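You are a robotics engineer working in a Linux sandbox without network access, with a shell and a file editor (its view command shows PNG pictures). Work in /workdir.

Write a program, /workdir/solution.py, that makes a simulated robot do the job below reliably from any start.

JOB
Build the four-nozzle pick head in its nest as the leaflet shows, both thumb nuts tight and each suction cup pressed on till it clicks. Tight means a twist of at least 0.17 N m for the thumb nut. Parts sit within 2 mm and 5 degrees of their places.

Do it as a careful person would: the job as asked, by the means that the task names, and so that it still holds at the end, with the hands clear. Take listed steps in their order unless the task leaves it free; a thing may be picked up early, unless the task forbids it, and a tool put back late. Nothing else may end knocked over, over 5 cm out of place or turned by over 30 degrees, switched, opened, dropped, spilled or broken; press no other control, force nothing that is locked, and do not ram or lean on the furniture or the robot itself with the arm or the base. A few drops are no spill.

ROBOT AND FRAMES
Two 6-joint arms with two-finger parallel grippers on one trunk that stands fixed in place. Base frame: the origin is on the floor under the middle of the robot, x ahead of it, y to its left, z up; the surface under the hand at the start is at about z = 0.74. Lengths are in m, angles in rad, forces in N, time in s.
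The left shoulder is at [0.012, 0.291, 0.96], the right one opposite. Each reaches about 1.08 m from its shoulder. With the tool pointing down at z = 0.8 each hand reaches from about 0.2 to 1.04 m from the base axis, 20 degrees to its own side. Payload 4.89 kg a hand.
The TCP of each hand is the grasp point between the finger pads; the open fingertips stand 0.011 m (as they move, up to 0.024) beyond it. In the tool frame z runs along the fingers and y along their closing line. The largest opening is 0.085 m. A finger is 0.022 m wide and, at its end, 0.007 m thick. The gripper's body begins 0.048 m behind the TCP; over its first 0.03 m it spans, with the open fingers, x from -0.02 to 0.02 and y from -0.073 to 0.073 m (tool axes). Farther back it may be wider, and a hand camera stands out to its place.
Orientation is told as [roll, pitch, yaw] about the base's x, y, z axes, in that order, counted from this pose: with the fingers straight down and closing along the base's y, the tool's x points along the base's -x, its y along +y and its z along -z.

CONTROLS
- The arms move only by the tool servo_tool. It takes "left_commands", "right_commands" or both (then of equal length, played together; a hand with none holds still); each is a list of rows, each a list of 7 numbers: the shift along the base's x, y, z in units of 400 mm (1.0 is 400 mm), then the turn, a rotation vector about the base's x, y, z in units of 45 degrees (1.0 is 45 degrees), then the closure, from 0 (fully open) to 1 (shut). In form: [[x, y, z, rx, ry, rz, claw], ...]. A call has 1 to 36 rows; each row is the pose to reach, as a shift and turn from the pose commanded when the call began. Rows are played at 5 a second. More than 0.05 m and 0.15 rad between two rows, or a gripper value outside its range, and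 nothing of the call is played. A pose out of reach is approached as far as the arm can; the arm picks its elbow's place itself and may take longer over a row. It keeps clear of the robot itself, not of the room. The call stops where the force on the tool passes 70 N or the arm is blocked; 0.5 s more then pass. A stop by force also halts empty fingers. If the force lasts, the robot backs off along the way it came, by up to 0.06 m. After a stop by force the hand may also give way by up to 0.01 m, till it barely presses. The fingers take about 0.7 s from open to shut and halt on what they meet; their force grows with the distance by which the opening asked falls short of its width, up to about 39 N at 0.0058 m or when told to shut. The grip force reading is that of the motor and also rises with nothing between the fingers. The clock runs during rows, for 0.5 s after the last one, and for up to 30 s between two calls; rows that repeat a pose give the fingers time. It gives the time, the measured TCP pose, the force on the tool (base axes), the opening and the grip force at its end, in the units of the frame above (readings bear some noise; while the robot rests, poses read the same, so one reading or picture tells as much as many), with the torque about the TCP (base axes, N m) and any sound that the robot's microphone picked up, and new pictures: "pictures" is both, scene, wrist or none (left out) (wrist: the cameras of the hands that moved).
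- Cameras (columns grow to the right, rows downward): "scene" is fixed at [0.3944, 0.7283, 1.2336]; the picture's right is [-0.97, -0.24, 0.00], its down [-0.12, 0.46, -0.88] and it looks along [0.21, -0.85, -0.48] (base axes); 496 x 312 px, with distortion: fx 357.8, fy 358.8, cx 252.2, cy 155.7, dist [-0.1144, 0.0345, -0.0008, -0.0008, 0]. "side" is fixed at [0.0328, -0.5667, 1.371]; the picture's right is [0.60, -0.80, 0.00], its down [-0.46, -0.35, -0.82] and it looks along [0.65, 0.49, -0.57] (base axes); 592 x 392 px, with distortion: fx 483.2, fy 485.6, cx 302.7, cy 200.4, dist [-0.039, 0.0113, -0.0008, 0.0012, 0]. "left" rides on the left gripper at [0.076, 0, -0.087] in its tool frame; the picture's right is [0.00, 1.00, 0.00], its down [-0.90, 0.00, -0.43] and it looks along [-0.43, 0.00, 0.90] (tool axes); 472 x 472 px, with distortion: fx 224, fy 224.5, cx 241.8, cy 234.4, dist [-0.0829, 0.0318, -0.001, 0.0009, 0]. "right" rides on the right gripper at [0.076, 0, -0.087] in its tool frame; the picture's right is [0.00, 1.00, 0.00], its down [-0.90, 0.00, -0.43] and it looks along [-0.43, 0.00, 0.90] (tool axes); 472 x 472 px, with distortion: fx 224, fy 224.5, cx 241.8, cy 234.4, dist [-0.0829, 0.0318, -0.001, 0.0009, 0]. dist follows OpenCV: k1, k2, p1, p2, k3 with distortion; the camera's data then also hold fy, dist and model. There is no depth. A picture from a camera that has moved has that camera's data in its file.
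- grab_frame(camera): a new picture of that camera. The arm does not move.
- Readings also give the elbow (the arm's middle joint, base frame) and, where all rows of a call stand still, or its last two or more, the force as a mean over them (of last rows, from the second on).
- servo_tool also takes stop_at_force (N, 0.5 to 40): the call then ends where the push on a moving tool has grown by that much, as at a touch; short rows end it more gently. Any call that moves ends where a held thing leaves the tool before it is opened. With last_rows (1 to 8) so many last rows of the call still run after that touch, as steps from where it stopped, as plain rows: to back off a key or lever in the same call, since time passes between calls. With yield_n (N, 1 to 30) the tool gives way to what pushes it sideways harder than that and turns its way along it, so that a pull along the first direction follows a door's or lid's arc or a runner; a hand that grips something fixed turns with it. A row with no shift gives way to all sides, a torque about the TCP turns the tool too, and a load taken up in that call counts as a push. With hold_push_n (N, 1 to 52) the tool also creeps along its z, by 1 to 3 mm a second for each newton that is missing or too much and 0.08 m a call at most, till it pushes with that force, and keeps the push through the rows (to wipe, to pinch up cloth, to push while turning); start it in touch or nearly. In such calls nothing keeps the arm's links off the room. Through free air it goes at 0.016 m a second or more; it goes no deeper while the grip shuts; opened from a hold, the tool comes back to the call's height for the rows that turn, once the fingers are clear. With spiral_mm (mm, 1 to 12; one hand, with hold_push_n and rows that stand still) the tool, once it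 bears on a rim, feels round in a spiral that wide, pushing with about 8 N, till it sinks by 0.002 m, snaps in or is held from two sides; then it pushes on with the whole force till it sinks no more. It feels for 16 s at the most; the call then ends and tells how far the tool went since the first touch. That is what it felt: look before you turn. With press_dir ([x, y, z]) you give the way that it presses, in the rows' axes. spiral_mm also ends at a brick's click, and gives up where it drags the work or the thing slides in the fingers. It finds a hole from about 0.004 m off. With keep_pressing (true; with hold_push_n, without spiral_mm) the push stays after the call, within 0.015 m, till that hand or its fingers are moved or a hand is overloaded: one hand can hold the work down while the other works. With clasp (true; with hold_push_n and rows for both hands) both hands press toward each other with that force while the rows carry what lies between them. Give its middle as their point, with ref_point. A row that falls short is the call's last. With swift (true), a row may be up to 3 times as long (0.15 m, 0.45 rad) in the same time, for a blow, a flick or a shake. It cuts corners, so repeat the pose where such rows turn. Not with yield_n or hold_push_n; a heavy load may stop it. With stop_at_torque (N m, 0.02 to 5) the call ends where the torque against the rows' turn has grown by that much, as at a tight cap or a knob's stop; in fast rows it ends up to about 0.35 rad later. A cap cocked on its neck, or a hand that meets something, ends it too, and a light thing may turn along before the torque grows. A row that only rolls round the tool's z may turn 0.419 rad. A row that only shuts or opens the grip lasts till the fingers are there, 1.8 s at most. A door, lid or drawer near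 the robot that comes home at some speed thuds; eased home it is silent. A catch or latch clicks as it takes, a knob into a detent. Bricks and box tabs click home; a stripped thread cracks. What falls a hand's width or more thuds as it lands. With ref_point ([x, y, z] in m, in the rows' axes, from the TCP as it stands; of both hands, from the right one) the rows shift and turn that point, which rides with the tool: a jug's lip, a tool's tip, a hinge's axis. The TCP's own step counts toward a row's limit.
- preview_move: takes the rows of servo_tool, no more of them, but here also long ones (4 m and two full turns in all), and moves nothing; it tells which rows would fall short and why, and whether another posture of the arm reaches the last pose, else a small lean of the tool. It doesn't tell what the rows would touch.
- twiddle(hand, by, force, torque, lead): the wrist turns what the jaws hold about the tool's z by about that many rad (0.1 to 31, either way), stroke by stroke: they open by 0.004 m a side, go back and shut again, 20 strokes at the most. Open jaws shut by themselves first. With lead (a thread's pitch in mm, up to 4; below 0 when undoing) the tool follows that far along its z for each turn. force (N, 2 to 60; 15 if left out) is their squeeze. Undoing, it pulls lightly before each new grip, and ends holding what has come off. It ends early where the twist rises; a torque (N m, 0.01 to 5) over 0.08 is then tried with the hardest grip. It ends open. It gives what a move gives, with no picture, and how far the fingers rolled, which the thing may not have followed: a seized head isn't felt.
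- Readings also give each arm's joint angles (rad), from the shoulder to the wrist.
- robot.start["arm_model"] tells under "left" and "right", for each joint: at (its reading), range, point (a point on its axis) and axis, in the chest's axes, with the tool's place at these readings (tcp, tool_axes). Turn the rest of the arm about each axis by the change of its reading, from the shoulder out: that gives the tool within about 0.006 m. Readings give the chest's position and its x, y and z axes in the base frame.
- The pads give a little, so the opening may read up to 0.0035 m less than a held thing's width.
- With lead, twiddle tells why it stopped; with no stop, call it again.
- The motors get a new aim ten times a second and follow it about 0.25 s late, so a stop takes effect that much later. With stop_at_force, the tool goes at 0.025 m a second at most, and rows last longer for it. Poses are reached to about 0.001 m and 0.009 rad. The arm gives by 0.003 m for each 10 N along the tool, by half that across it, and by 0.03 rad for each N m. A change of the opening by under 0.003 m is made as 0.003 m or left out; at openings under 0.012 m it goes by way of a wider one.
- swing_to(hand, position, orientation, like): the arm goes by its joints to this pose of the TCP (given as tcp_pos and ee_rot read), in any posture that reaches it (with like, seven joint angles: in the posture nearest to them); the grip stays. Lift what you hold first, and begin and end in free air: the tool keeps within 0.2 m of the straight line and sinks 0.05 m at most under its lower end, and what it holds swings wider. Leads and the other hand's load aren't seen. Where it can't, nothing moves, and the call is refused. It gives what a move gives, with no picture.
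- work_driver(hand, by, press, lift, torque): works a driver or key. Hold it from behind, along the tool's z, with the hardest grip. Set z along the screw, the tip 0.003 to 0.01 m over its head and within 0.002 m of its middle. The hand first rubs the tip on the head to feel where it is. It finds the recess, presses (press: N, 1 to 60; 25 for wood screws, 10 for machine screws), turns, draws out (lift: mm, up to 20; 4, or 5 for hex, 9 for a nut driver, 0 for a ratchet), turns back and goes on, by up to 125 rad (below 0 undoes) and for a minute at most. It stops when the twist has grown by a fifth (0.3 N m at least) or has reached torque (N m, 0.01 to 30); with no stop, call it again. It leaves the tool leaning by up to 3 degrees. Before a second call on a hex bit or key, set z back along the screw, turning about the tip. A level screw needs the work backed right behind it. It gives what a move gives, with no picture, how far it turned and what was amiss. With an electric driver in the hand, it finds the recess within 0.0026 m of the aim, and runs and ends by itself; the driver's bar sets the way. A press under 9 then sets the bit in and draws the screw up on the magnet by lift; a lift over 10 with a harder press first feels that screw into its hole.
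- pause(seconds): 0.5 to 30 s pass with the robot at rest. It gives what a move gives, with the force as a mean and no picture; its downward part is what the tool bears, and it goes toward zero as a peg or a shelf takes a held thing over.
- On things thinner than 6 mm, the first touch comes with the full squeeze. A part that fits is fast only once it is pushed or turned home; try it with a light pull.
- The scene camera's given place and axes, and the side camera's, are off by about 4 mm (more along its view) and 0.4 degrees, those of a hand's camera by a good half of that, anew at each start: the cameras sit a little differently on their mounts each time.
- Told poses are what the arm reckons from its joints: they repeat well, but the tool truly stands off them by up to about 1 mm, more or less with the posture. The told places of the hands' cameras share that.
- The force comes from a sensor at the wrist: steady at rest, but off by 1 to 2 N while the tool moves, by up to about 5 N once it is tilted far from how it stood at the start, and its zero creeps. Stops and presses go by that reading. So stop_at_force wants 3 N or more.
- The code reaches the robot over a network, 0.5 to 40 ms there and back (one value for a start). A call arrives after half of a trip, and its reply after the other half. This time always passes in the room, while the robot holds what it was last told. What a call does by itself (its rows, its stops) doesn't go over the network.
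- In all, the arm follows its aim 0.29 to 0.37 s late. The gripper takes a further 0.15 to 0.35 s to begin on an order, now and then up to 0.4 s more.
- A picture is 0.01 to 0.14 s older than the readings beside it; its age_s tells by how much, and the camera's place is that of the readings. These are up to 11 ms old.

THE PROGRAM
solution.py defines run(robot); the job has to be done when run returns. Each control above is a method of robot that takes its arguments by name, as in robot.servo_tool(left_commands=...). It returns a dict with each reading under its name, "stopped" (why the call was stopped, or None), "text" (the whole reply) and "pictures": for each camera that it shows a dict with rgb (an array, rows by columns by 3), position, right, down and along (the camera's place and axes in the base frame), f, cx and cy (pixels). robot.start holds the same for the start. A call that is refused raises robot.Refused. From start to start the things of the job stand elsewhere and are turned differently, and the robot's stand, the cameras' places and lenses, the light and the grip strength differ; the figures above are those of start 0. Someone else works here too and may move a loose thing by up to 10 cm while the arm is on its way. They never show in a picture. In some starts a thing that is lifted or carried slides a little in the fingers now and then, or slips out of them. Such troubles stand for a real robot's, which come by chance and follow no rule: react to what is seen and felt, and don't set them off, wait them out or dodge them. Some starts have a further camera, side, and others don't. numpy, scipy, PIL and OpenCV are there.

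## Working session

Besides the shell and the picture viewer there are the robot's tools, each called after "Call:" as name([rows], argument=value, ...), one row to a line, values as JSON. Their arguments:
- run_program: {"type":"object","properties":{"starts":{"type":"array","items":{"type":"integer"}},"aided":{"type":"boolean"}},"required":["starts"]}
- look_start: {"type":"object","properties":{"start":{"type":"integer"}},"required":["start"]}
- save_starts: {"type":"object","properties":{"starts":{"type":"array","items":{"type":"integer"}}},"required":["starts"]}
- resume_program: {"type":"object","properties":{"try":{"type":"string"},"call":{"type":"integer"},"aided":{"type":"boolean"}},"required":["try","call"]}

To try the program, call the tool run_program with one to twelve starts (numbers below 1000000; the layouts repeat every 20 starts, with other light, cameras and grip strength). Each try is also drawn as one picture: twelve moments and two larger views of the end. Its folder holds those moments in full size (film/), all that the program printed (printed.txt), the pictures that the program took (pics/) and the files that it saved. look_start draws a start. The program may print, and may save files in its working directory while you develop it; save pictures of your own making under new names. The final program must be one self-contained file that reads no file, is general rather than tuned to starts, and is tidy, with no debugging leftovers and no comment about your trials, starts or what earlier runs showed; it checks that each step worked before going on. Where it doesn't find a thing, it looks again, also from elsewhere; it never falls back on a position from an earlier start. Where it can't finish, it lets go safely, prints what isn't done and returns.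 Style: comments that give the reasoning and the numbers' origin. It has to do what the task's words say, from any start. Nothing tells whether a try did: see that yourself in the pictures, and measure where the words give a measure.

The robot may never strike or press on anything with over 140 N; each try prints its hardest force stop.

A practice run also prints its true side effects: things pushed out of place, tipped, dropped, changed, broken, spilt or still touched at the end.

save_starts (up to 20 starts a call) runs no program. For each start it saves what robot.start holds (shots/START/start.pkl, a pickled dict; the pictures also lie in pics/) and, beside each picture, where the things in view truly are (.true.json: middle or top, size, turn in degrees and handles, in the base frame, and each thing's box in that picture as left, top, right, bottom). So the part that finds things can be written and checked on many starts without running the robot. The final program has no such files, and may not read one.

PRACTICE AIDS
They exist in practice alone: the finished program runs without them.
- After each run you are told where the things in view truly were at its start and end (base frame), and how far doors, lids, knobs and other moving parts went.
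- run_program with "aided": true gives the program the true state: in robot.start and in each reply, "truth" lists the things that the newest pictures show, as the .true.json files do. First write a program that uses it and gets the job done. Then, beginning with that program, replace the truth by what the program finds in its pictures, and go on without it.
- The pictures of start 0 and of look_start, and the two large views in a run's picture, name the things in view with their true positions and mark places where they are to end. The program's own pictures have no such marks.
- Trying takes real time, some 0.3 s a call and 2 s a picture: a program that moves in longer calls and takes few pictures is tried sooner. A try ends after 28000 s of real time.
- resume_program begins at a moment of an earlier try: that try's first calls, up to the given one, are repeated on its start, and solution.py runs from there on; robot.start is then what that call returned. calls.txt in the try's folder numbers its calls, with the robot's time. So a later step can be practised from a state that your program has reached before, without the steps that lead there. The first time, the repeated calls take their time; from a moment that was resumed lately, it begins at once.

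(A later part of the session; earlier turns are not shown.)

View /workdir/v/a.png

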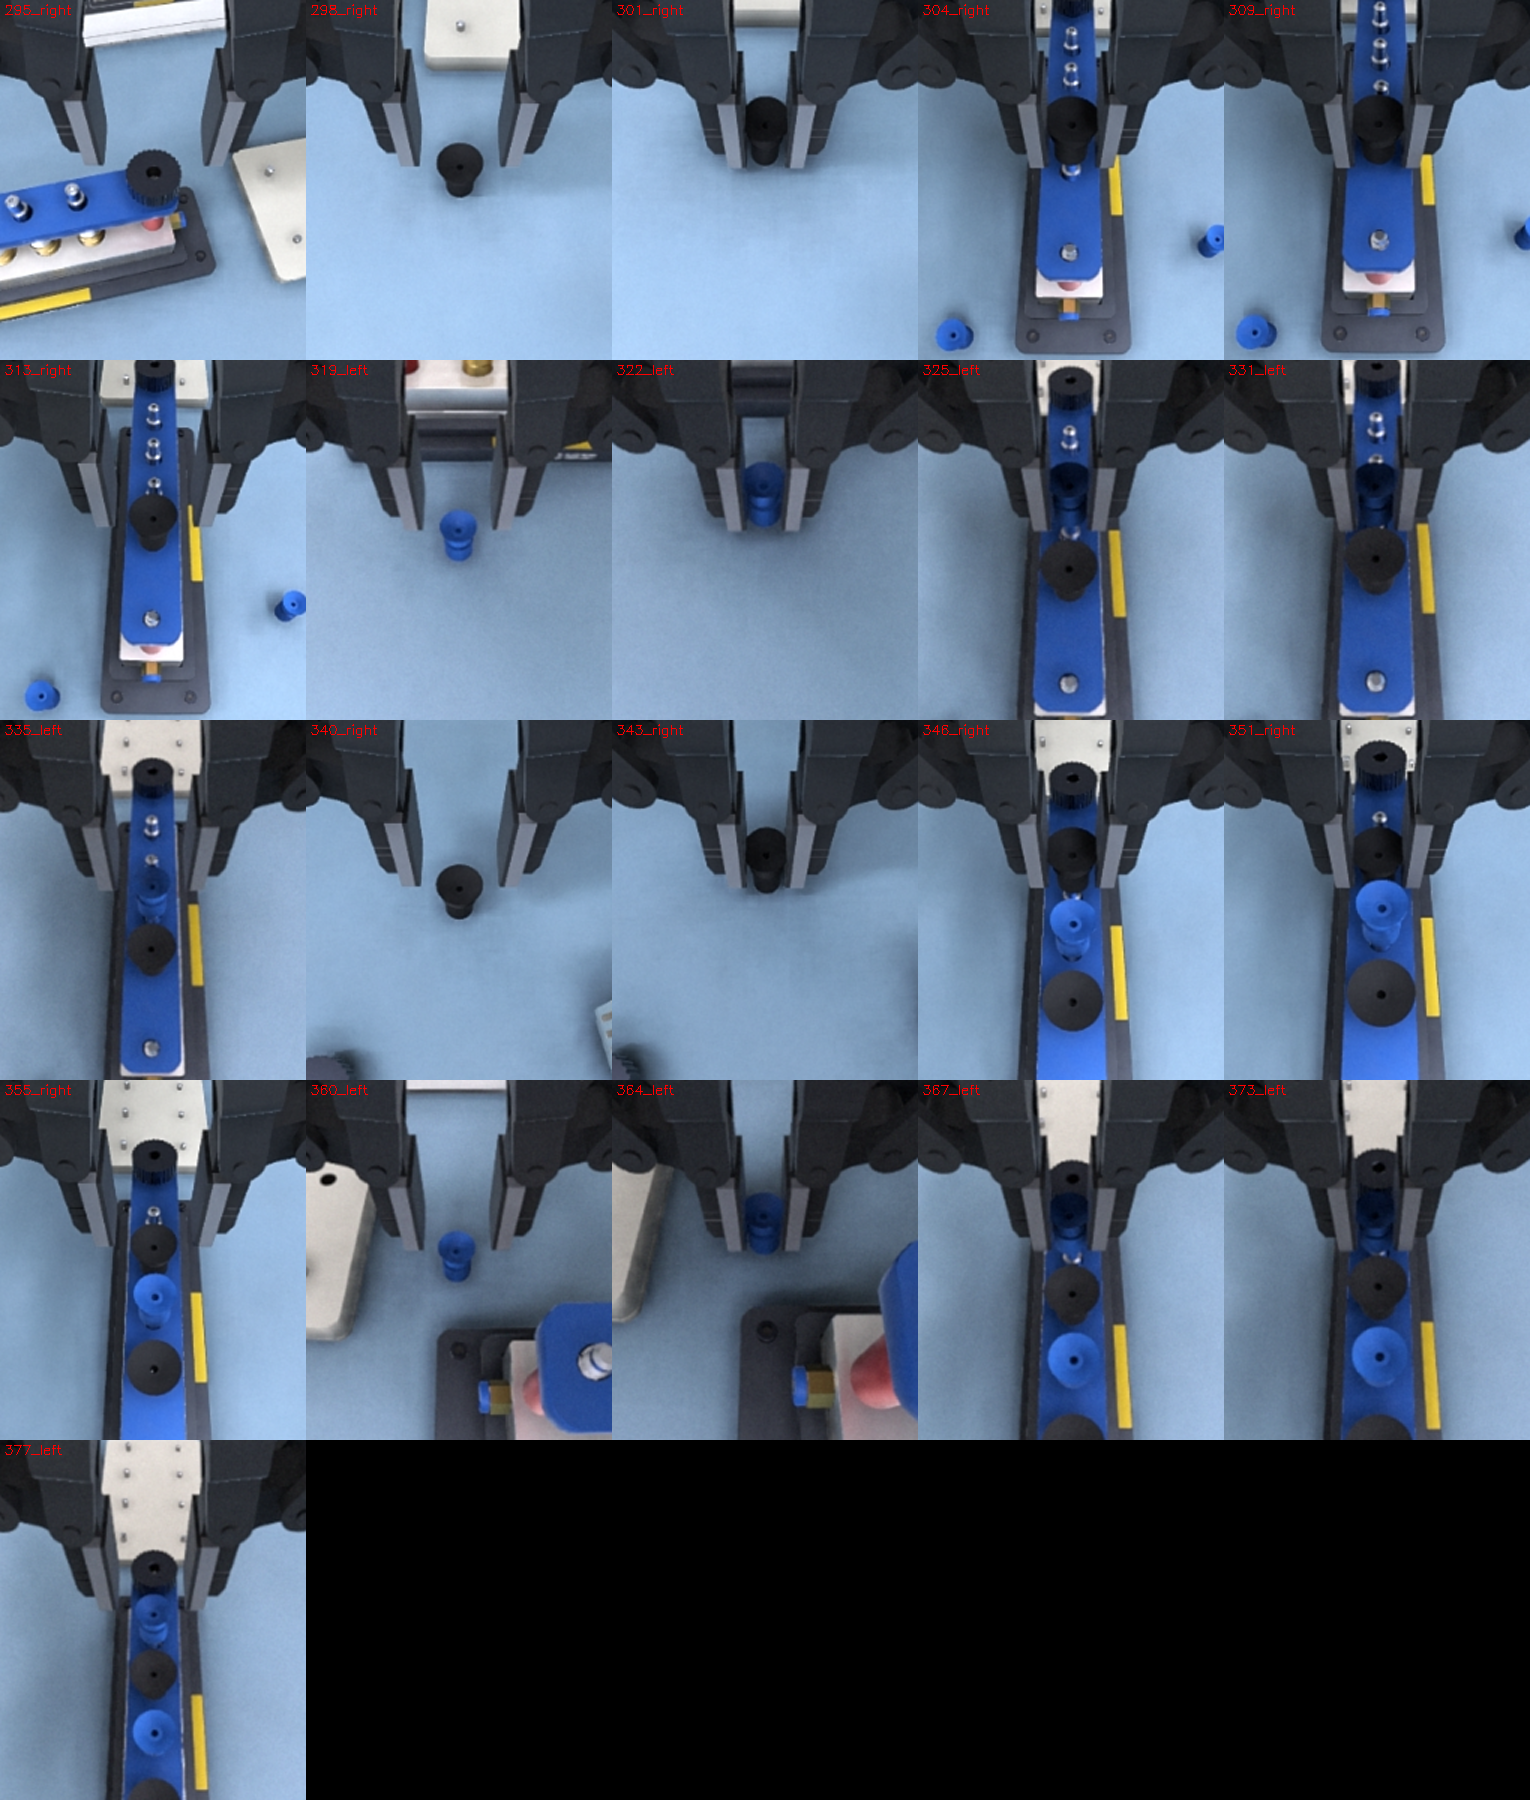

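```bash
cd /workdir; ls; wc -l src/*
```

```text
__pycache__
build.sh
devlib.py
dump.py
exp1.py
exp2.py
exp3.py
exp4.py
exp5.py
exp6.py
exp7.py
expc.py
meas.py
mont.py
pics
runs
shots
solution.py
src
start0
t1.py
t2.py
t3.py
t4.py
t5.py
t6.py
v
    8 src/00_head.py
  214 src/10_arm.py
  108 src/20_view.py
  182 src/30_things.py
  113 src/40_fit.py
  216 src/50_find.py
  110 src/60_scene.py
   76 src/70_survey.py
   37 src/base0.py
   29 src/dev_hook.py
 1093 total
```

```bash
cd /workdir; cat src/00_head.py src/10_arm.py src/20_view.py
```

```text
import functools

import cv2
import numpy as np
from scipy import ndimage
from scipy.optimize import least_squares
from scipy.spatial.transform import Rotation

# ---------------------------------------------------------------- arm and gripper

TOOL_DOWN = np.diag([-1.0, 1.0, -1.0])      # the tool's axes at zero roll, pitch and yaw
UP = np.array([0.0, 0.0, 1.0])
FULL_GAP = 0.0853

# Link lengths, from robot.start["arm_model"] turned back to zero readings.
SIDE_OFFSET, UPPER_ARM, FOREARM, WRIST_LINK, HAND_LENGTH = 0.134, 0.425, 0.392, 0.100, 0.242


class Setback(Exception):
    """A step did not work out; whoever catches this looks again and tries anew."""


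def unit(v):
    return v / np.maximum(np.linalg.norm(v, axis=-1, keepdims=True), 1e-12)


def cross(a, b):
    return np.array([a[1] * b[2] - a[2] * b[1], a[2] * b[0] - a[0] * b[2], a[0] * b[1] - a[1] * b[0]])


def wrap(angle, period=2 * np.pi):
    return (angle + period / 2) % period - period / 2


def turn(rotvec):
    return cv2.Rodrigues(np.asarray(rotvec, float))[0]


def heading(angle):
    return np.array([np.cos(angle), np.sin(angle), 0.0])


def swing_onto(a, b):
    """The shortest turn, as a rotation vector, that takes direction a to direction b."""
    normal = cross(a, b)
    return unit(normal) * np.arctan2(np.linalg.norm(normal), a @ b)


def tool_axes(yaw, tilt=0.0):
    """The tool turned by yaw and leaning about its closing line; tilt > 0 lifts the camera."""
    return turn(UP * yaw) @ turn([0.0, tilt, 0.0]) @ TOOL_DOWN


def tip_reach(gap):
    """How far the fingertips stand beyond the TCP: they swing on 57.5 mm parallel links,
    from 11 mm when open to 24 mm when shut."""
    return np.sqrt(0.0575 ** 2 - (gap / 2 - 0.0057) ** 2) - 0.0333


def hand_boxes(gap):
    """The hand's outline as boxes (x from, x to, y from, y to, z from, z to) in the tool frame:
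    pads, their backing, knuckles and links, then body, flange, connector box and camera."""
    half, tip = gap / 2, tip_reach(gap)
    finger = [(-0.011, 0.011, half, half + 0.008, tip - 0.038, tip),
              (-0.008, 0.008, half + 0.008, half + 0.013, tip - 0.038, tip - 0.006),
              (-0.014, 0.014, half, half + 0.022, tip - 0.050, tip - 0.038),
              (-0.020, 0.020, half / 2, half + 0.033, tip - 0.075, tip - 0.044),
              (-0.020, 0.020, 0.0, 0.055 + half / 2, -0.095, -0.048)]
    mirrored = [(a, b, -d, -c, e, f) for a, b, c, d, e, f in finger]
    return np.array(finger + mirrored + [(-0.038, 0.038, -0.038, 0.038, -0.200, -0.100),
                                         (-0.056, -0.030, -0.018, 0.018, -0.125, -0.082),
                                         (0.062, 0.100, -0.016, 0.016, -0.120, -0.084)])


class Link:
    """The connection to the robot; it keeps the newest readings for both arms."""

    def __init__(self, robot):
        self.robot, self.reply = robot, robot.start

    def call(self, control, **arguments):
        reply = getattr(self.robot, control)(**arguments)
        if "clock" in reply:
            self.reply = reply
        return reply


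class Arm:
    """One arm. Its poses are in the work frame: the told pose plus `offset`, which the
    calibration finds so that both arms agree on where the bench and the nest are."""

    def __init__(self, link, side):
        start = link.robot.start
        self.link, self.side = link, side
        self.sign = 1.0 if side == "left" else -1.0
        self.base = np.add(start["chest position"], start["arm_model"][side]["point"][0])
        self.offset = np.zeros(3)
        self.mount = np.zeros(6)            # the camera's turn and shift from its told place
        self.camera_bias = []               # told camera place less the one the told TCP implies
        self.closure = float(np.clip(1 - self.gap / FULL_GAP, 0, 1))
        self.lose_track()

    def read(self, name):
        return np.array(self.link.reply[f"{self.side}_{name}"], float)

    pos = property(lambda self: self.read("tcp_pos") + self.offset)
    axes = property(lambda self: Rotation.from_euler("xyz", self.read("ee_rot")).as_matrix() @ TOOL_DOWN)
    gap = property(lambda self: float(self.read("finger_gap")))
    force = property(lambda self: self.read("contact_force"))
    aim = property(lambda self: (self.told_aim + self.offset, self.aim_axes))

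    def posture(self, pos, axes):
        """Elbow-up inverse kinematics: spare reach, the last joint's angle, the elbow, the first
        wrist joint, the wrist's centre and the direction of the parallel joint axes."""
        wrist = pos - HAND_LENGTH * axes[:, 2]
        w = wrist - self.base
        swing = np.arctan2(w[1], w[0]) + np.arcsin(self.sign * SIDE_OFFSET / max(np.hypot(w[0], w[1]), 0.14))
        out, across = heading(swing), heading(swing + np.pi / 2)
        link = unit(cross(axes[:, 2], across))
        w = w - WRIST_LINK * link
        far, high = w @ out, w[2]
        span = np.hypot(far, high)
        bend = np.arccos(np.clip((span ** 2 - UPPER_ARM ** 2 - FOREARM ** 2) / (2 * UPPER_ARM * FOREARM), -1, 1))
        lean = np.arctan2(far, high) - np.arctan2(FOREARM * np.sin(bend), UPPER_ARM + FOREARM * np.cos(bend))
        elbow = self.base + UPPER_ARM * (np.sin(lean) * out + np.cos(lean) * UP)
        roll = np.arctan2(cross(axes[:, 0], link) @ axes[:, 2], -link @ axes[:, 0])
        spare = min(UPPER_ARM + FOREARM - span, span - 0.2)
        return spare, roll, elbow, self.base + far * out + high * UP, wrist, across

    def reaches(self, pos, axes, spare=0.004):
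        """The last joint ends at 3.05 rad; 2.85 leaves room for corrections."""
        left, roll = self.posture(pos, axes)[:2]
        return left > spare and abs(roll) < 2.85

    # Rows count from the commanded pose, which is not told. The joints stick and slip by about
    # 0.5 mm round it, so it is reckoned from the rows sent, and readings only mend it on average.

    def lose_track(self, turned=True):
        self.told_aim, self.sightings = self.read("tcp_pos"), 0
        if turned:
            self.aim_axes = self.axes

    def arrived(self, pose, free):
        self.told_aim, self.aim_axes = pose[0] - self.offset, pose[1]
        if free:
            miss = self.read("tcp_pos") - self.told_aim
            twist = Rotation.from_matrix(self.axes @ self.aim_axes.T).as_rotvec()
            if np.linalg.norm(miss) > 0.0025 or np.linalg.norm(twist) > 0.02:
                self.sightings = 0
            self.sightings += 1
            share = max(1 / self.sightings, 0.15)
            self.told_aim = self.told_aim + share * miss
            self.aim_axes = turn(twist * (share if np.linalg.norm(twist) > 0.012 else 0.1)) @ self.aim_axes

    def line(self, start, end, speed=1.0, count=None):
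        """Poses along an eased straight line. The wrist rolls the way that stays inside its range."""
        swing = swing_onto(start[1][:, 2], end[1][:, 2])
        spin = Rotation.from_matrix((turn(swing) @ start[1]).T @ end[1]).as_rotvec()[2]
        spin += 2 * np.pi * np.round((self.posture(*end)[1] - self.posture(*start)[1] - spin) / (2 * np.pi))
        # The easing peaks at 1.25 times the mean step; rows may be 0.05 m and 0.15 rad apart.
        need = max(np.linalg.norm(end[0] - start[0]) / 0.038, np.hypot(np.linalg.norm(swing), spin) / 0.115)
        count = count or max(1, int(np.ceil(need / speed)))
        s = np.arange(1, count + 1) / count
        s = s - 0.25 * np.sin(2 * np.pi * s) / (2 * np.pi)
        return [(start[0] + k * (end[0] - start[0]), turn(k * swing) @ start[1] @ turn(UP * k * spin)) for k in s]

    def split(self, start, end):
        """One step as one row, or as several where it is too long for one."""
        angle = np.linalg.norm(cv2.Rodrigues(end[1] @ start[1].T)[0])
        return [end] if np.linalg.norm(end[0] - start[0]) < 0.049 and angle < 0.147 else self.line(start, end)

    def rows(self, poses):
        pos, axes = self.aim
        return {f"{self.side}_commands": [
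            [*map(float, (p - pos) / 0.4),
             *map(float, Rotation.from_matrix(a @ axes.T).as_rotvec() / (np.pi / 4)), self.closure]
            for p, a in poses]}

    def play(self, poses, free=True, **options):
        """Plays poses, 20 rows a call so that none turns by half a turn. Returns why it stopped.
        `free` says that the move ends in free air."""
        poses = [pose for a, b in zip([self.aim] + poses, poses) for pose in self.split(a, b)]
        for i in range(0, len(poses), 20):
            part = poses[i:i + 20]
            turning = not np.allclose(part[-1][1], self.aim_axes, atol=0.01)
            stopped = self.link.call("servo_tool", **self.rows(part), **options)["stopped"]
            if stopped or "hold_push_n" in options:
                self.lose_track(turning)
                return stopped
            self.arrived(part[-1], free)
        return None

    def move(self, pos=None, axes=None, speed=1.0, **options):
        end = (self.aim[0] if pos is None else np.asarray(pos, float), self.aim_axes if axes is None else axes)
        return self.play(self.line(self.aim, end, speed), **options)

    def shift(self, by, speed=1.0, **options):
        return self.move(self.aim[0] + by, None, speed, **options)

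    def stay(self, rows=1, **options):
        return self.play([self.aim] * rows, free=False, **options)

    def set_gap(self, gap):
        self.closure = float(np.clip(1 - gap / FULL_GAP, 0, 1))
        self.stay()


def move_both(arms, ends):
    """Both hands at once, for the survey."""
    count = max(len(arm.line(arm.aim, end)) for arm, end in zip(arms, ends))
    lines = [arm.line(arm.aim, end, count=count) for arm, end in zip(arms, ends)]
    for i in range(0, count, 20):
        rows = {}
        for arm, line in zip(arms, lines):
            rows.update(arm.rows(line[i:i + 20]))
        stopped = arms[0].link.call("servo_tool", **rows)["stopped"]
        for arm, line in zip(arms, lines):
            arm.lose_track() if stopped else arm.arrived(line[i:i + 20][-1], True)
        if stopped:
            return


# ---------------------------------------------------------------- pictures

BENCH = 0.740
CAMERA_PLACE = np.array([0.0756, 0.0, -0.0868])     # in the tool frame
CAMERA_AXES = np.array([[0.0, -0.9029, -0.4299], [1.0, 0.0, 0.0], [0.0, -0.4299, 0.9029]])  # right, down, along
BOX_CORNERS = np.array([[i, j, k] for i in (0, 1) for j in (2, 3) for k in (4, 5)])


def ramp(x, low, high):
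    return np.clip((x - low) / (high - low), 0, 1)


def sample(image, uv, outside=0.0):
    """Bilinear values of an image at pixel places of any shape."""
    flat = np.asarray(uv, np.float32).reshape(-1, 2)
    grid = np.resize(flat, (len(flat) // 256 + 1, 256, 2))
    values = cv2.remap(image, grid, None, cv2.INTER_LINEAR, borderValue=(outside,) * 3)
    return values.reshape(-1, *image.shape[2:])[:len(flat)].reshape(uv.shape[:-1] + image.shape[2:])


def fill_hull(image, uv, value=1):
    hull = cv2.convexHull(np.round(np.clip(uv, -5000, 5000) * 16).astype(np.int32))
    cv2.fillConvexPoly(image, hull, value, cv2.LINE_8, 4)


class View:
    """One picture of a hand camera, with its geometry and its colours relative to the bench."""

    def __init__(self, arm, picture):
        self.arm, self.gap = arm, arm.gap
        self.rgb = picture["rgb"].astype(np.float32)
        self.focal = np.array([picture["f"], picture.get("fy", picture["f"])], float)
        self.middle = np.array([picture["cx"], picture["cy"]], float)
        self.dist = np.array(picture.get("dist", np.zeros(5)), float)
        self.told_axes = Rotation.from_matrix(np.array([picture[k] for k in ("right", "down", "along")]).T).as_matrix()
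        # The told camera places carry one steady shift against the told TCP, which is taken out.
        self.told_place = np.array(picture["position"], float)
        self.tool_axes = self.told_axes @ CAMERA_AXES.T
        arm.camera_bias.append(self.told_place - self.tool_axes @ CAMERA_PLACE - arm.read("tcp_pos"))
        self.refresh()
        self.clear = self.beside_hand()
        self.read_colours()

    def refresh(self):
        """Applies the arm's present calibration."""
        arm = self.arm
        told = self.told_place - np.mean(arm.camera_bias[:16], axis=0) + arm.offset
        self.tool_pos = told - self.tool_axes @ CAMERA_PLACE
        self.axes = self.told_axes @ turn(arm.mount[:3])
        self.place = told + self.tool_axes @ arm.mount[3:]

    def project(self, points):
        """Pixel places; points behind the lens or far outside its field land far off the picture."""
        p = (points - self.place) @ self.axes
        depth = np.maximum(p[..., 2], 1e-3)
        x, y = np.clip(p[..., 0] / depth, -3, 3), np.clip(p[..., 1] / depth, -3, 3)
        k1, k2, p1, p2, _ = self.dist
        r2 = x * x + y * y
        k = 1 + r2 * (k1 + k2 * r2)
        bent = np.stack([x * k + 2 * p1 * x * y + p2 * (r2 + 2 * x * x),
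                         y * k + p1 * (r2 + 2 * y * y) + 2 * p2 * x * y], -1)
        return bent * self.focal + self.middle

    def normals(self, points, out, up):
        """Outward normals, in the picture, of edges that run square to `out` and `up`."""
        uv = self.project(points)
        normals = unit(self.project(points + 1e-4 * np.cross(up, out)) - uv)[:, ::-1] * [1, -1]
        return normals * np.sign(np.sum((self.project(points + 1e-4 * out) - uv) * normals, 1))[:, None]

    def scale(self, point):
        """Pixels per metre at a point."""
        return self.focal[0] / max((point - self.place) @ self.axes[:, 2], 0.01)

    def sees(self, points):
        return sample(self.clear, self.project(np.asarray(points, float))) > 0.99

    def beside_hand(self):
        """1 where the picture shows the room, 0 on the hand. The margin covers the camera's mount
        being unknown at first."""
        hand = np.zeros(self.rgb.shape[:2], np.uint8)
        for box in hand_boxes(self.gap)[:10]:
            fill_hull(hand, self.project(self.tool_pos + box[BOX_CORNERS] @ self.tool_axes.T))
        margin = 2 if self.arm.mount.any() else 10
        hand = cv2.dilate(hand, cv2.getStructuringElement(cv2.MORPH_ELLIPSE, (2 * margin + 1,) * 2))
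        hand[[0, 1, -2, -1]] = hand[:, [0, 1, -2, -1]] = 1
        return (1 - hand).astype(np.float32)

    def read_colours(self):
        """Log ratios to the bench's light blue, which take out exposure and colour cast:
        `light` (green), `red` (red over green) and `blue` (blue over green)."""
        logs = np.log(cv2.GaussianBlur(self.rgb, (0, 0), 0.6) + 6)
        light, red, blue = logs[..., 1], logs[..., 0] - logs[..., 1], logs[..., 2] - logs[..., 1]
        bench = (self.clear > 0) & (blue - red > 0.17) & (blue - red < 0.65) & (blue > 0.02) & (light > np.log(60))
        if bench.sum() < 2000:
            bench = self.clear > 0
        self.logs = np.dstack([c - np.median(c[bench]) for c in (light, red, blue)])


def look(arm):
    return View(arm, arm.link.call("grab_frame", camera=arm.side)["pictures"][arm.side])


def camera_at(place, yaw, tilt=0.0):
    """The tool pose that puts the camera at a place."""
    axes = tool_axes(yaw, tilt)
    return np.asarray(place, float) - axes @ CAMERA_PLACE, axes
```

```bash
cd /workdir; cat src/30_things.py src/40_fit.py
```

```text
# ---------------------------------------------------------------- the things and their shapes
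# All sizes were measured by fitting outlines to calibrated pictures. Tables are in mm.

# Weights on (light, red, blue) that are higher on a thing than on what lies round it.
BRIGHT, DARK, PALE = (1.0, 0.0, 0.0), (-1.0, 0.0, 0.0), (0.6, 1.5, -1.5)
RED, BRASS, BLUE = (0.0, 0.9, 0.0), (0.0, 0.2, -1.5), (-0.25, -0.9, 0.9)

PITCHES = np.array([-39.0, -13.0, 13.0, 39.0]) / 1000       # nozzle places 1 to 4 along the block
STUDS = np.array([-76.0, 76.0]) / 1000
RACK_HOLES = np.array([[x, 25.9, 4.0] for x in (-63, -21, 21, 63)]) / 1000

# Round parts: tint, bore radius at the foot and at the top, convex pieces as (height, radius) rings.
ROUND = {
    "bush": (BRASS, (4.0, 4.0), [[(0.2, 7.8), (25.8, 7.8)]]),
    "sleeve": (RED, (3.3, 3.3), [[(0.2, 6.9), (33.8, 6.9)]]),
    "nut": (DARK, (3.0, 3.0), [[(0.2, 7.0), (4.0, 7.0)], [(4.2, 12.1), (14.0, 12.1)]]),
    "black cup": (DARK, (0.0, 0.0), [[(0.2, 6.3), (12.0, 6.3)], [(11.5, 6.0), (13.5, 7.6), (21.0, 9.9)]]),
    "blue cup": (BLUE, (0.0, 0.0), [[(0.2, 6.3), (12.0, 6.3)], [(13.5, 5.5), (21.0, 7.9)]]),
    "shaft": (PALE, (0.0, 0.0), [[(0.2, 4.0), (58.0, 4.0), (65.5, 3.0)], [(21.0, 7.5), (30.5, 7.5)],
                                 [(31.0, 5.5), (43.0, 5.5)]]),
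}
HEIGHT = {"bush": 0.026, "sleeve": 0.034, "nut": 0.014, "black cup": 0.021, "blue cup": 0.021, "shaft": 0.066,
          "block": 0.024, "bar": 0.008}
RING = np.array([heading(a) for a in np.arange(32) * np.pi / 16])


def rectangle(x0, x1, y0, y1, z, skip, tint, side=0):
    """Edge points about 7 mm apart, as rows: place, outward direction, tint, side. `side` says
    where the camera has to be for the edge to stand out: 1 inside, -1 outside, 0 anywhere."""
    corners = np.array([[x0, y0, z], [x1, y0, z], [x1, y1, z], [x0, y1, z]], float)
    rows = []
    for a, b in zip(corners, np.roll(corners, -1, 0)):
        length, along = np.linalg.norm(b - a), unit(b - a)
        for s in np.linspace(skip, length - skip, int(length / 7) + 2):
            rows.append([*(a + s * along) / 1000, *cross(along, UP), *tint, side])
    return rows


def circles(xs, y, z, radius, tint):
    return [[*np.array([x, y / 1000, z / 1000]) + out * radius / 1000, *out, *tint, 0] for x in xs for out in RING[::2]]


# Flat things: x along, z up from the foot. The nest's origin is the middle of its pocket, and its
# yellow label lies toward -y. The leaflet's origin is the middle of its lower edge.
EDGES = {kind: np.array(rows) for kind, rows in {
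    "nest": rectangle(-112, 112, -34, 30, 9.3, 8, DARK, 1) + rectangle(-86.3, 86.3, -17.5, 17.5, 16, 3, DARK, -1)
    + rectangle(-30.2, 30.2, -33.1, -25.8, 10.6, 1.5, BRASS),
    "block": rectangle(-86, 86, -17, 17, 24, 3, BRIGHT) + circles(PITCHES, 0, 24, 7.9, DARK),
    "bar": rectangle(-86, 86, -13, 13, 8, 5, BLUE, 1) + circles(PITCHES, 0, 8, 4.3, DARK) + circles(STUDS, 0, 8, 3.3, DARK),
    "rack": rectangle(-84, 84, -50, 50, 10, 8, PALE, 1),
    "shaft rack": rectangle(-84, 84, -50, 50, 18, 8, PALE, 1),
}.items()}

# Upright solids: middle x, y, half lengths, corner radius, top.
SOLIDS = {kind: np.array(rows, float) / 1000 for kind, rows in {
    "nest": [(0, -2, 108, 28, 4, 10), (0, 21.5, 94, 4, 0, 16), (0, -21.5, 94, 4, 0, 16), (90, 0, 4, 25, 0, 16),
             (-90, 0, 4, 25, 0, 16)] + [(x, y, 0, 0, 3.5, 13) for x in (-103, 103) for y in (-25, 21)],
    "block": [(0, 0, 86, 17, 0, 24), (0, 0, 93, 5, 0, 17), (-76, 0, 0, 0, 3, 74), (76, 0, 0, 0, 3, 74)],
    "bar": [(0, 0, 83, 10, 3, 8)],
    "rack": [(0, 0, 79, 45, 5, 10)] + [(x, y, 0, 0, 2.5, 15) for x in (-63, -21, 21, 63) for y in (-26, 26)],
    "shaft rack": [(0, 0, 79, 45, 5, 18)] + [(x, -26, 0, 0, 3.8, 23) for x in (-63, -21, 21, 63)],
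}.items()}


def distance_to(solids, points):
    """Distance from each point to the nearest solid, below zero inside. A solid is a row
    (x, y, yaw, half length, half width, corner radius, top) and reaches down to the bench."""
    if not len(solids):
        return np.full(points.shape[:-1], 1.0)
    x, y, yaw, half_length, half_width, radius, top = solids.T
    dx, dy = points[..., 0, None] - x, points[..., 1, None] - y
    a = np.abs(dx * np.cos(yaw) + dy * np.sin(yaw)) - half_length
    b = np.abs(dy * np.cos(yaw) - dx * np.sin(yaw)) - half_width
    beside = np.hypot(np.maximum(a, 0), np.maximum(b, 0)) + np.minimum(np.maximum(a, b), 0) - radius
    above = points[..., 2, None] - top
    return np.min(np.hypot(np.maximum(beside, 0), np.maximum(above, 0)) + np.minimum(np.maximum(beside, above), 0), -1)


def solids_near(things, point, radius):
    solids = np.vstack([np.zeros((0, 7))] + [thing.solids() for thing in things])
    reach = radius + np.hypot(solids[:, 3], solids[:, 4]) + solids[:, 5]
    return solids[np.hypot(*(solids[:, :2] - point[:2]).T) < reach]


def along_axis(axis):
    return turn(swing_onto(UP, axis)) if axis[2] > -0.999 else np.diag([1.0, -1.0, -1.0])


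class Thing:
    """A part or fixture: `pos` is the middle of its foot, and the z of `axes` points to its top."""

    def __init__(self, kind, pos, axes=np.eye(3)):
        self.kind, self.pos, self.axes = kind, np.array(pos, float), np.array(axes, float)
        self.round = kind in ROUND
        self.fitted = False                 # built into the pick head
        self.score = 0.0

    yaw = property(lambda self: np.arctan2(self.axes[1, 0], self.axes[0, 0]))
    axis = property(lambda self: self.axes[:, 2])
    middle = property(lambda self: self.pos + self.axis * HEIGHT.get(self.kind, 0.02) / 2)
    upright = property(lambda self: self.axis[2] > 0.9)
    lying = property(lambda self: abs(self.axis[2]) < 0.9)

    def copy(self):
        return Thing(self.kind, self.pos, self.axes)

    def world(self, local):
        return self.pos + np.asarray(local) @ self.axes.T

    def local(self, points):
        return (points - self.pos) @ self.axes

    def pieces(self):
        return [np.array(piece) / 1000 for piece in ROUND[self.kind][2]]

    def solids(self):
        if not self.round:
            return np.array([[*self.world([x, y, 0])[:2], self.yaw, a, b, r, self.pos[2] + top]
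                             for x, y, a, b, r, top in SOLIDS[self.kind]])
        rows = []
        for piece in self.pieces():
            ends, radius = self.world(piece[[0, -1], :1] * UP), piece[:, 1].max()
            run = ends[1] - ends[0]
            shape = (np.hypot(*run[:2]) / 2, radius, 0, ends[:, 2].max() + radius) if self.lying \
                else (0, 0, radius, ends[:, 2].max())
            rows.append([*ends.mean(0)[:2], np.arctan2(run[1], run[0]), *shape])
        return np.array(rows)

    def hulls(self):
        """The corner points of a round part's convex pieces."""
        return [self.world(np.vstack([h * UP + r * RING for h, r in piece])) for piece in self.pieces()]

    def corners(self):
        """Points on a thing's surface, to keep it clear of others when it is carried."""
        if self.round:
            return np.vstack(self.hulls())[::4]
        return self.world(EDGES[self.kind][:, :3] * [1.08, 1, 0])

    def foothold(self):
        """The middle of where a round part touches the ground."""
        corners = np.vstack(self.hulls())
        return corners[corners[:, 2] < corners[:, 2].min() + 0.0004].mean(0) - UP * 0.0002

    def outline(self, view):
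        """The edges that a view should show: points, their outward normals in the picture, tints."""
        if not self.round:
            rows = EDGES[self.kind]
            points, out = self.world(rows[:, :3]), rows[:, 3:6] @ self.axes.T
            keep = rows[:, 9] * np.sum((view.place - points) * out, 1) <= 0
            return points[keep], view.normals(points[keep], out[keep], self.axis), rows[keep, 6:9]
        tint, bores, _ = ROUND[self.kind]
        parts = []
        for corners in self.hulls():
            uv = view.project(corners)
            order = cv2.convexHull(uv.astype(np.float32), returnPoints=False)[:, 0]
            order = np.append(order, order[0])
            steps = np.diff(uv[order], axis=0)
            normals = unit(steps[:, ::-1] * [1, -1])
            run = np.append(0, np.cumsum(np.hypot(*steps.T)))
            at = np.interp(np.linspace(0, run[-1], 40, endpoint=False), run, np.arange(len(run)))
            i, rest = at.astype(int), at[:, None] % 1
            parts.append((corners[order[i]] * (1 - rest) + corners[order[i + 1]] * rest, normals[i],
                          uv[order[:-1]], normals))
        points, normals = [], []
        for part in parts:
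            uv, keep = view.project(part[0]), np.ones(40, bool)
            for other in parts:
                if other is not part:
                    keep &= np.max(np.sum((uv[:, None] - other[2]) * other[3], -1), 1) > -0.1
            points.append(part[0][keep])
            normals.append(part[1][keep])
        tints = [tint] * sum(map(len, points))
        facing = unit(view.place - self.middle) @ self.axis
        if abs(facing) > 0.55 and bores[int(facing > 0)]:
            out = RING[::2] @ self.axes.T
            depth = HEIGHT[self.kind] - 0.0005 if facing > 0 else 0.0005
            points.append(self.pos + self.axis * depth + out * bores[int(facing > 0)] / 1000)
            normals.append(view.normals(points[-1], out, self.axis))
            tints += [DARK] * len(out)
        return np.vstack(points), np.vstack(normals), np.array(tints)


# ---------------------------------------------------------------- fitting outlines to pictures

def visible_outline(thing, view, others):
    """The outline less what the hand, the picture's border or the solids `others` hide."""
    points, normals, tints = thing.outline(view)
    keep = view.sees(points)
    if len(others) and keep.any():
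        rays = points[:, None] + unit(view.place - points)[:, None] * np.arange(0.002, 0.06, 0.004)[:, None]
        keep &= distance_to(others, rays).min(1) > -0.0005
    return points[keep], normals[keep], tints[keep]


def find_edges(view, points, normals, tints, reach):
    """Looks `reach` pixels either way along each normal for the sharpest step in colour that has
    the right sign. Returns how far out it lies and whether there is one."""
    steps = np.arange(-np.ceil(2 * reach) - 2.5, np.ceil(2 * reach) + 3) / 2
    lines = view.project(points)[:, None] + steps[:, None] * normals[:, None]
    lines = lines + np.array([-0.8, 0, 0.8])[:, None, None, None] * (normals[:, ::-1] * [1, -1])[:, None]
    rgb, logs = sample(view.rgb, lines).mean(0), sample(view.logs, lines).mean(0)
    slope = np.linalg.norm(rgb[:, 3:] - rgb[:, :-3], axis=2)
    fall = np.sum((logs[:, :-3] - logs[:, 3:]) * tints[:, None], 2)
    places = (steps[3:] + steps[:-3]) / 2
    peak = (slope[:, 1:-1] >= slope[:, :-2]) & (slope[:, 1:-1] >= slope[:, 2:]) & (fall[:, 1:-1] > 0.05)
    merit = peak * np.sqrt(np.abs(slope * fall))[:, 1:-1] / (1 + (places[1:-1] / (reach + 1)) ** 2)
    k, i = np.arange(len(points)), merit.argmax(1) + 1
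    a, b, c = slope[k, i - 1], slope[k, i], slope[k, i + 1]
    return places[i] + 0.25 * (a - c) / np.minimum(a - 2 * b + c, -1e-6), merit.max(1) > 0


def measure(thing, view, others, reach):
    """For the edges found: points, pixels per metre of their shift along x, y and z, and misses in
    pixels; and the number of edges looked for."""
    points, normals, tints = visible_outline(thing, view, others)
    if not len(points):
        return points, points, np.zeros(0), 0
    miss, found = find_edges(view, points, normals, tints, reach)
    moved = view.project(points[:, None] + np.vstack([np.zeros(3), np.eye(3)]) * 1e-4)
    gain = np.sum((moved[:, 1:] - moved[:, :1]) * normals[:, None], 2) / 1e-4
    return points[found], gain[found], miss[found], len(points)


def agreement(thing, views, others):
    """The share of the outline on which the pictures show an edge, and the number of points tried."""
    hits = count = 0
    for view in views:
        _, _, miss, tried = measure(thing, view, others, 2)
        slack = 0.5 + 0.0003 * view.scale(thing.middle)     # edge noise plus the arm's own error
        hits, count = hits + np.exp(-0.5 * (miss / slack) ** 2).sum(), count + tried
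    return hits / max(count, 1), count


def solve(rows, misses, spread, start, scale):
    """Least squares with Cauchy weights; `spread` and `start` are each unknown's prior width and
    its present distance from the prior's middle."""
    step = np.zeros(len(spread))
    for _ in range(6):
        weighted = rows / (1 + ((misses - rows @ step) / scale) ** 2)[:, None]
        step = np.linalg.solve(weighted.T @ rows + np.diag(spread ** -2.0), weighted.T @ misses - start / spread ** 2)
    return step


def nudge(thing, step):
    """Shifts a thing by step[:3] and turns it about its middle by step[3:]."""
    middle, rotation = thing.middle, turn(step[3:])
    thing.pos = middle + step[:3] + rotation @ (thing.pos - middle)
    thing.axes = rotation @ thing.axes


FLAT = np.eye(6)[[0, 1, 5]] * [[0.01], [0.01], [0.2]]       # the ways a thing may move, and how far
SLIDE = FLAT[:2]
RISE = np.eye(6)[[2]] * 0.005


def refine(thing, views, others, ways, reaches=(3, 2, 1.5)):
    """Moves a thing along `ways` till its outline lies on the edges in the pictures."""
    for reach in reaches:
        found = [measure(thing, view, others, reach) for view in views]
        points, gain, miss = (np.concatenate([f[i] for f in found]) for i in range(3))
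        if len(miss) < 8:
            break
        rows = np.hstack([gain, np.cross(points - thing.middle, gain)]) @ ways.T
        nudge(thing, solve(rows, miss, np.ones(len(ways)), 0, 0.3 + reach / 5) @ ways)
    return thing


def calibrate(arms, things, views):
    """Fits the flat things, both camera mounts and both arms' offsets together. The priors are the
    errors that the robot's description gives: 0.25 degrees and 2.5 mm a mount, 1 mm an arm."""
    spread = np.concatenate([np.repeat([0.004, 0.0025, 0.0005], 3)] * 2 + [np.ones(3 * len(things))])
    for reach in (6, 4, 3, 2, 1.5, 1.5):
        rows, misses = [], []
        for k, thing in enumerate(things):
            others = solids_near([t for t in things if t is not thing], thing.pos, 0.15)
            for view in views:
                if np.linalg.norm(view.place - thing.pos) < 0.42:
                    points, gain, miss, _ = measure(thing, view, others, reach)
                    row, a = np.zeros((len(miss), len(spread))), 9 * arms.index(view.arm)
                    row[:, a:a + 9] = -np.hstack([np.cross(points - view.place, gain) @ view.axes,
                                                  gain @ view.tool_axes, gain])
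                    row[:, 18 + 3 * k:21 + 3 * k] = np.hstack([gain, np.cross(points - thing.middle, gain)]) @ FLAT.T
                    rows.append(row)
                    misses.append(miss)
        start = np.concatenate([np.append(arm.mount, arm.offset) for arm in arms] + [np.zeros(3 * len(things))])
        # The edges of one picture share its pose error, so the priors count threefold against them.
        step = solve(np.vstack(rows), np.concatenate(misses), spread / 3, start, 0.3 + reach / 5)
        for i, arm in enumerate(arms):
            arm.mount, arm.offset = arm.mount + step[9 * i:9 * i + 6], arm.offset + step[9 * i + 6:9 * i + 9]
        for k, thing in enumerate(things):
            nudge(thing, step[18 + 3 * k:21 + 3 * k] @ FLAT)
        for view in views:
            view.refresh()
```

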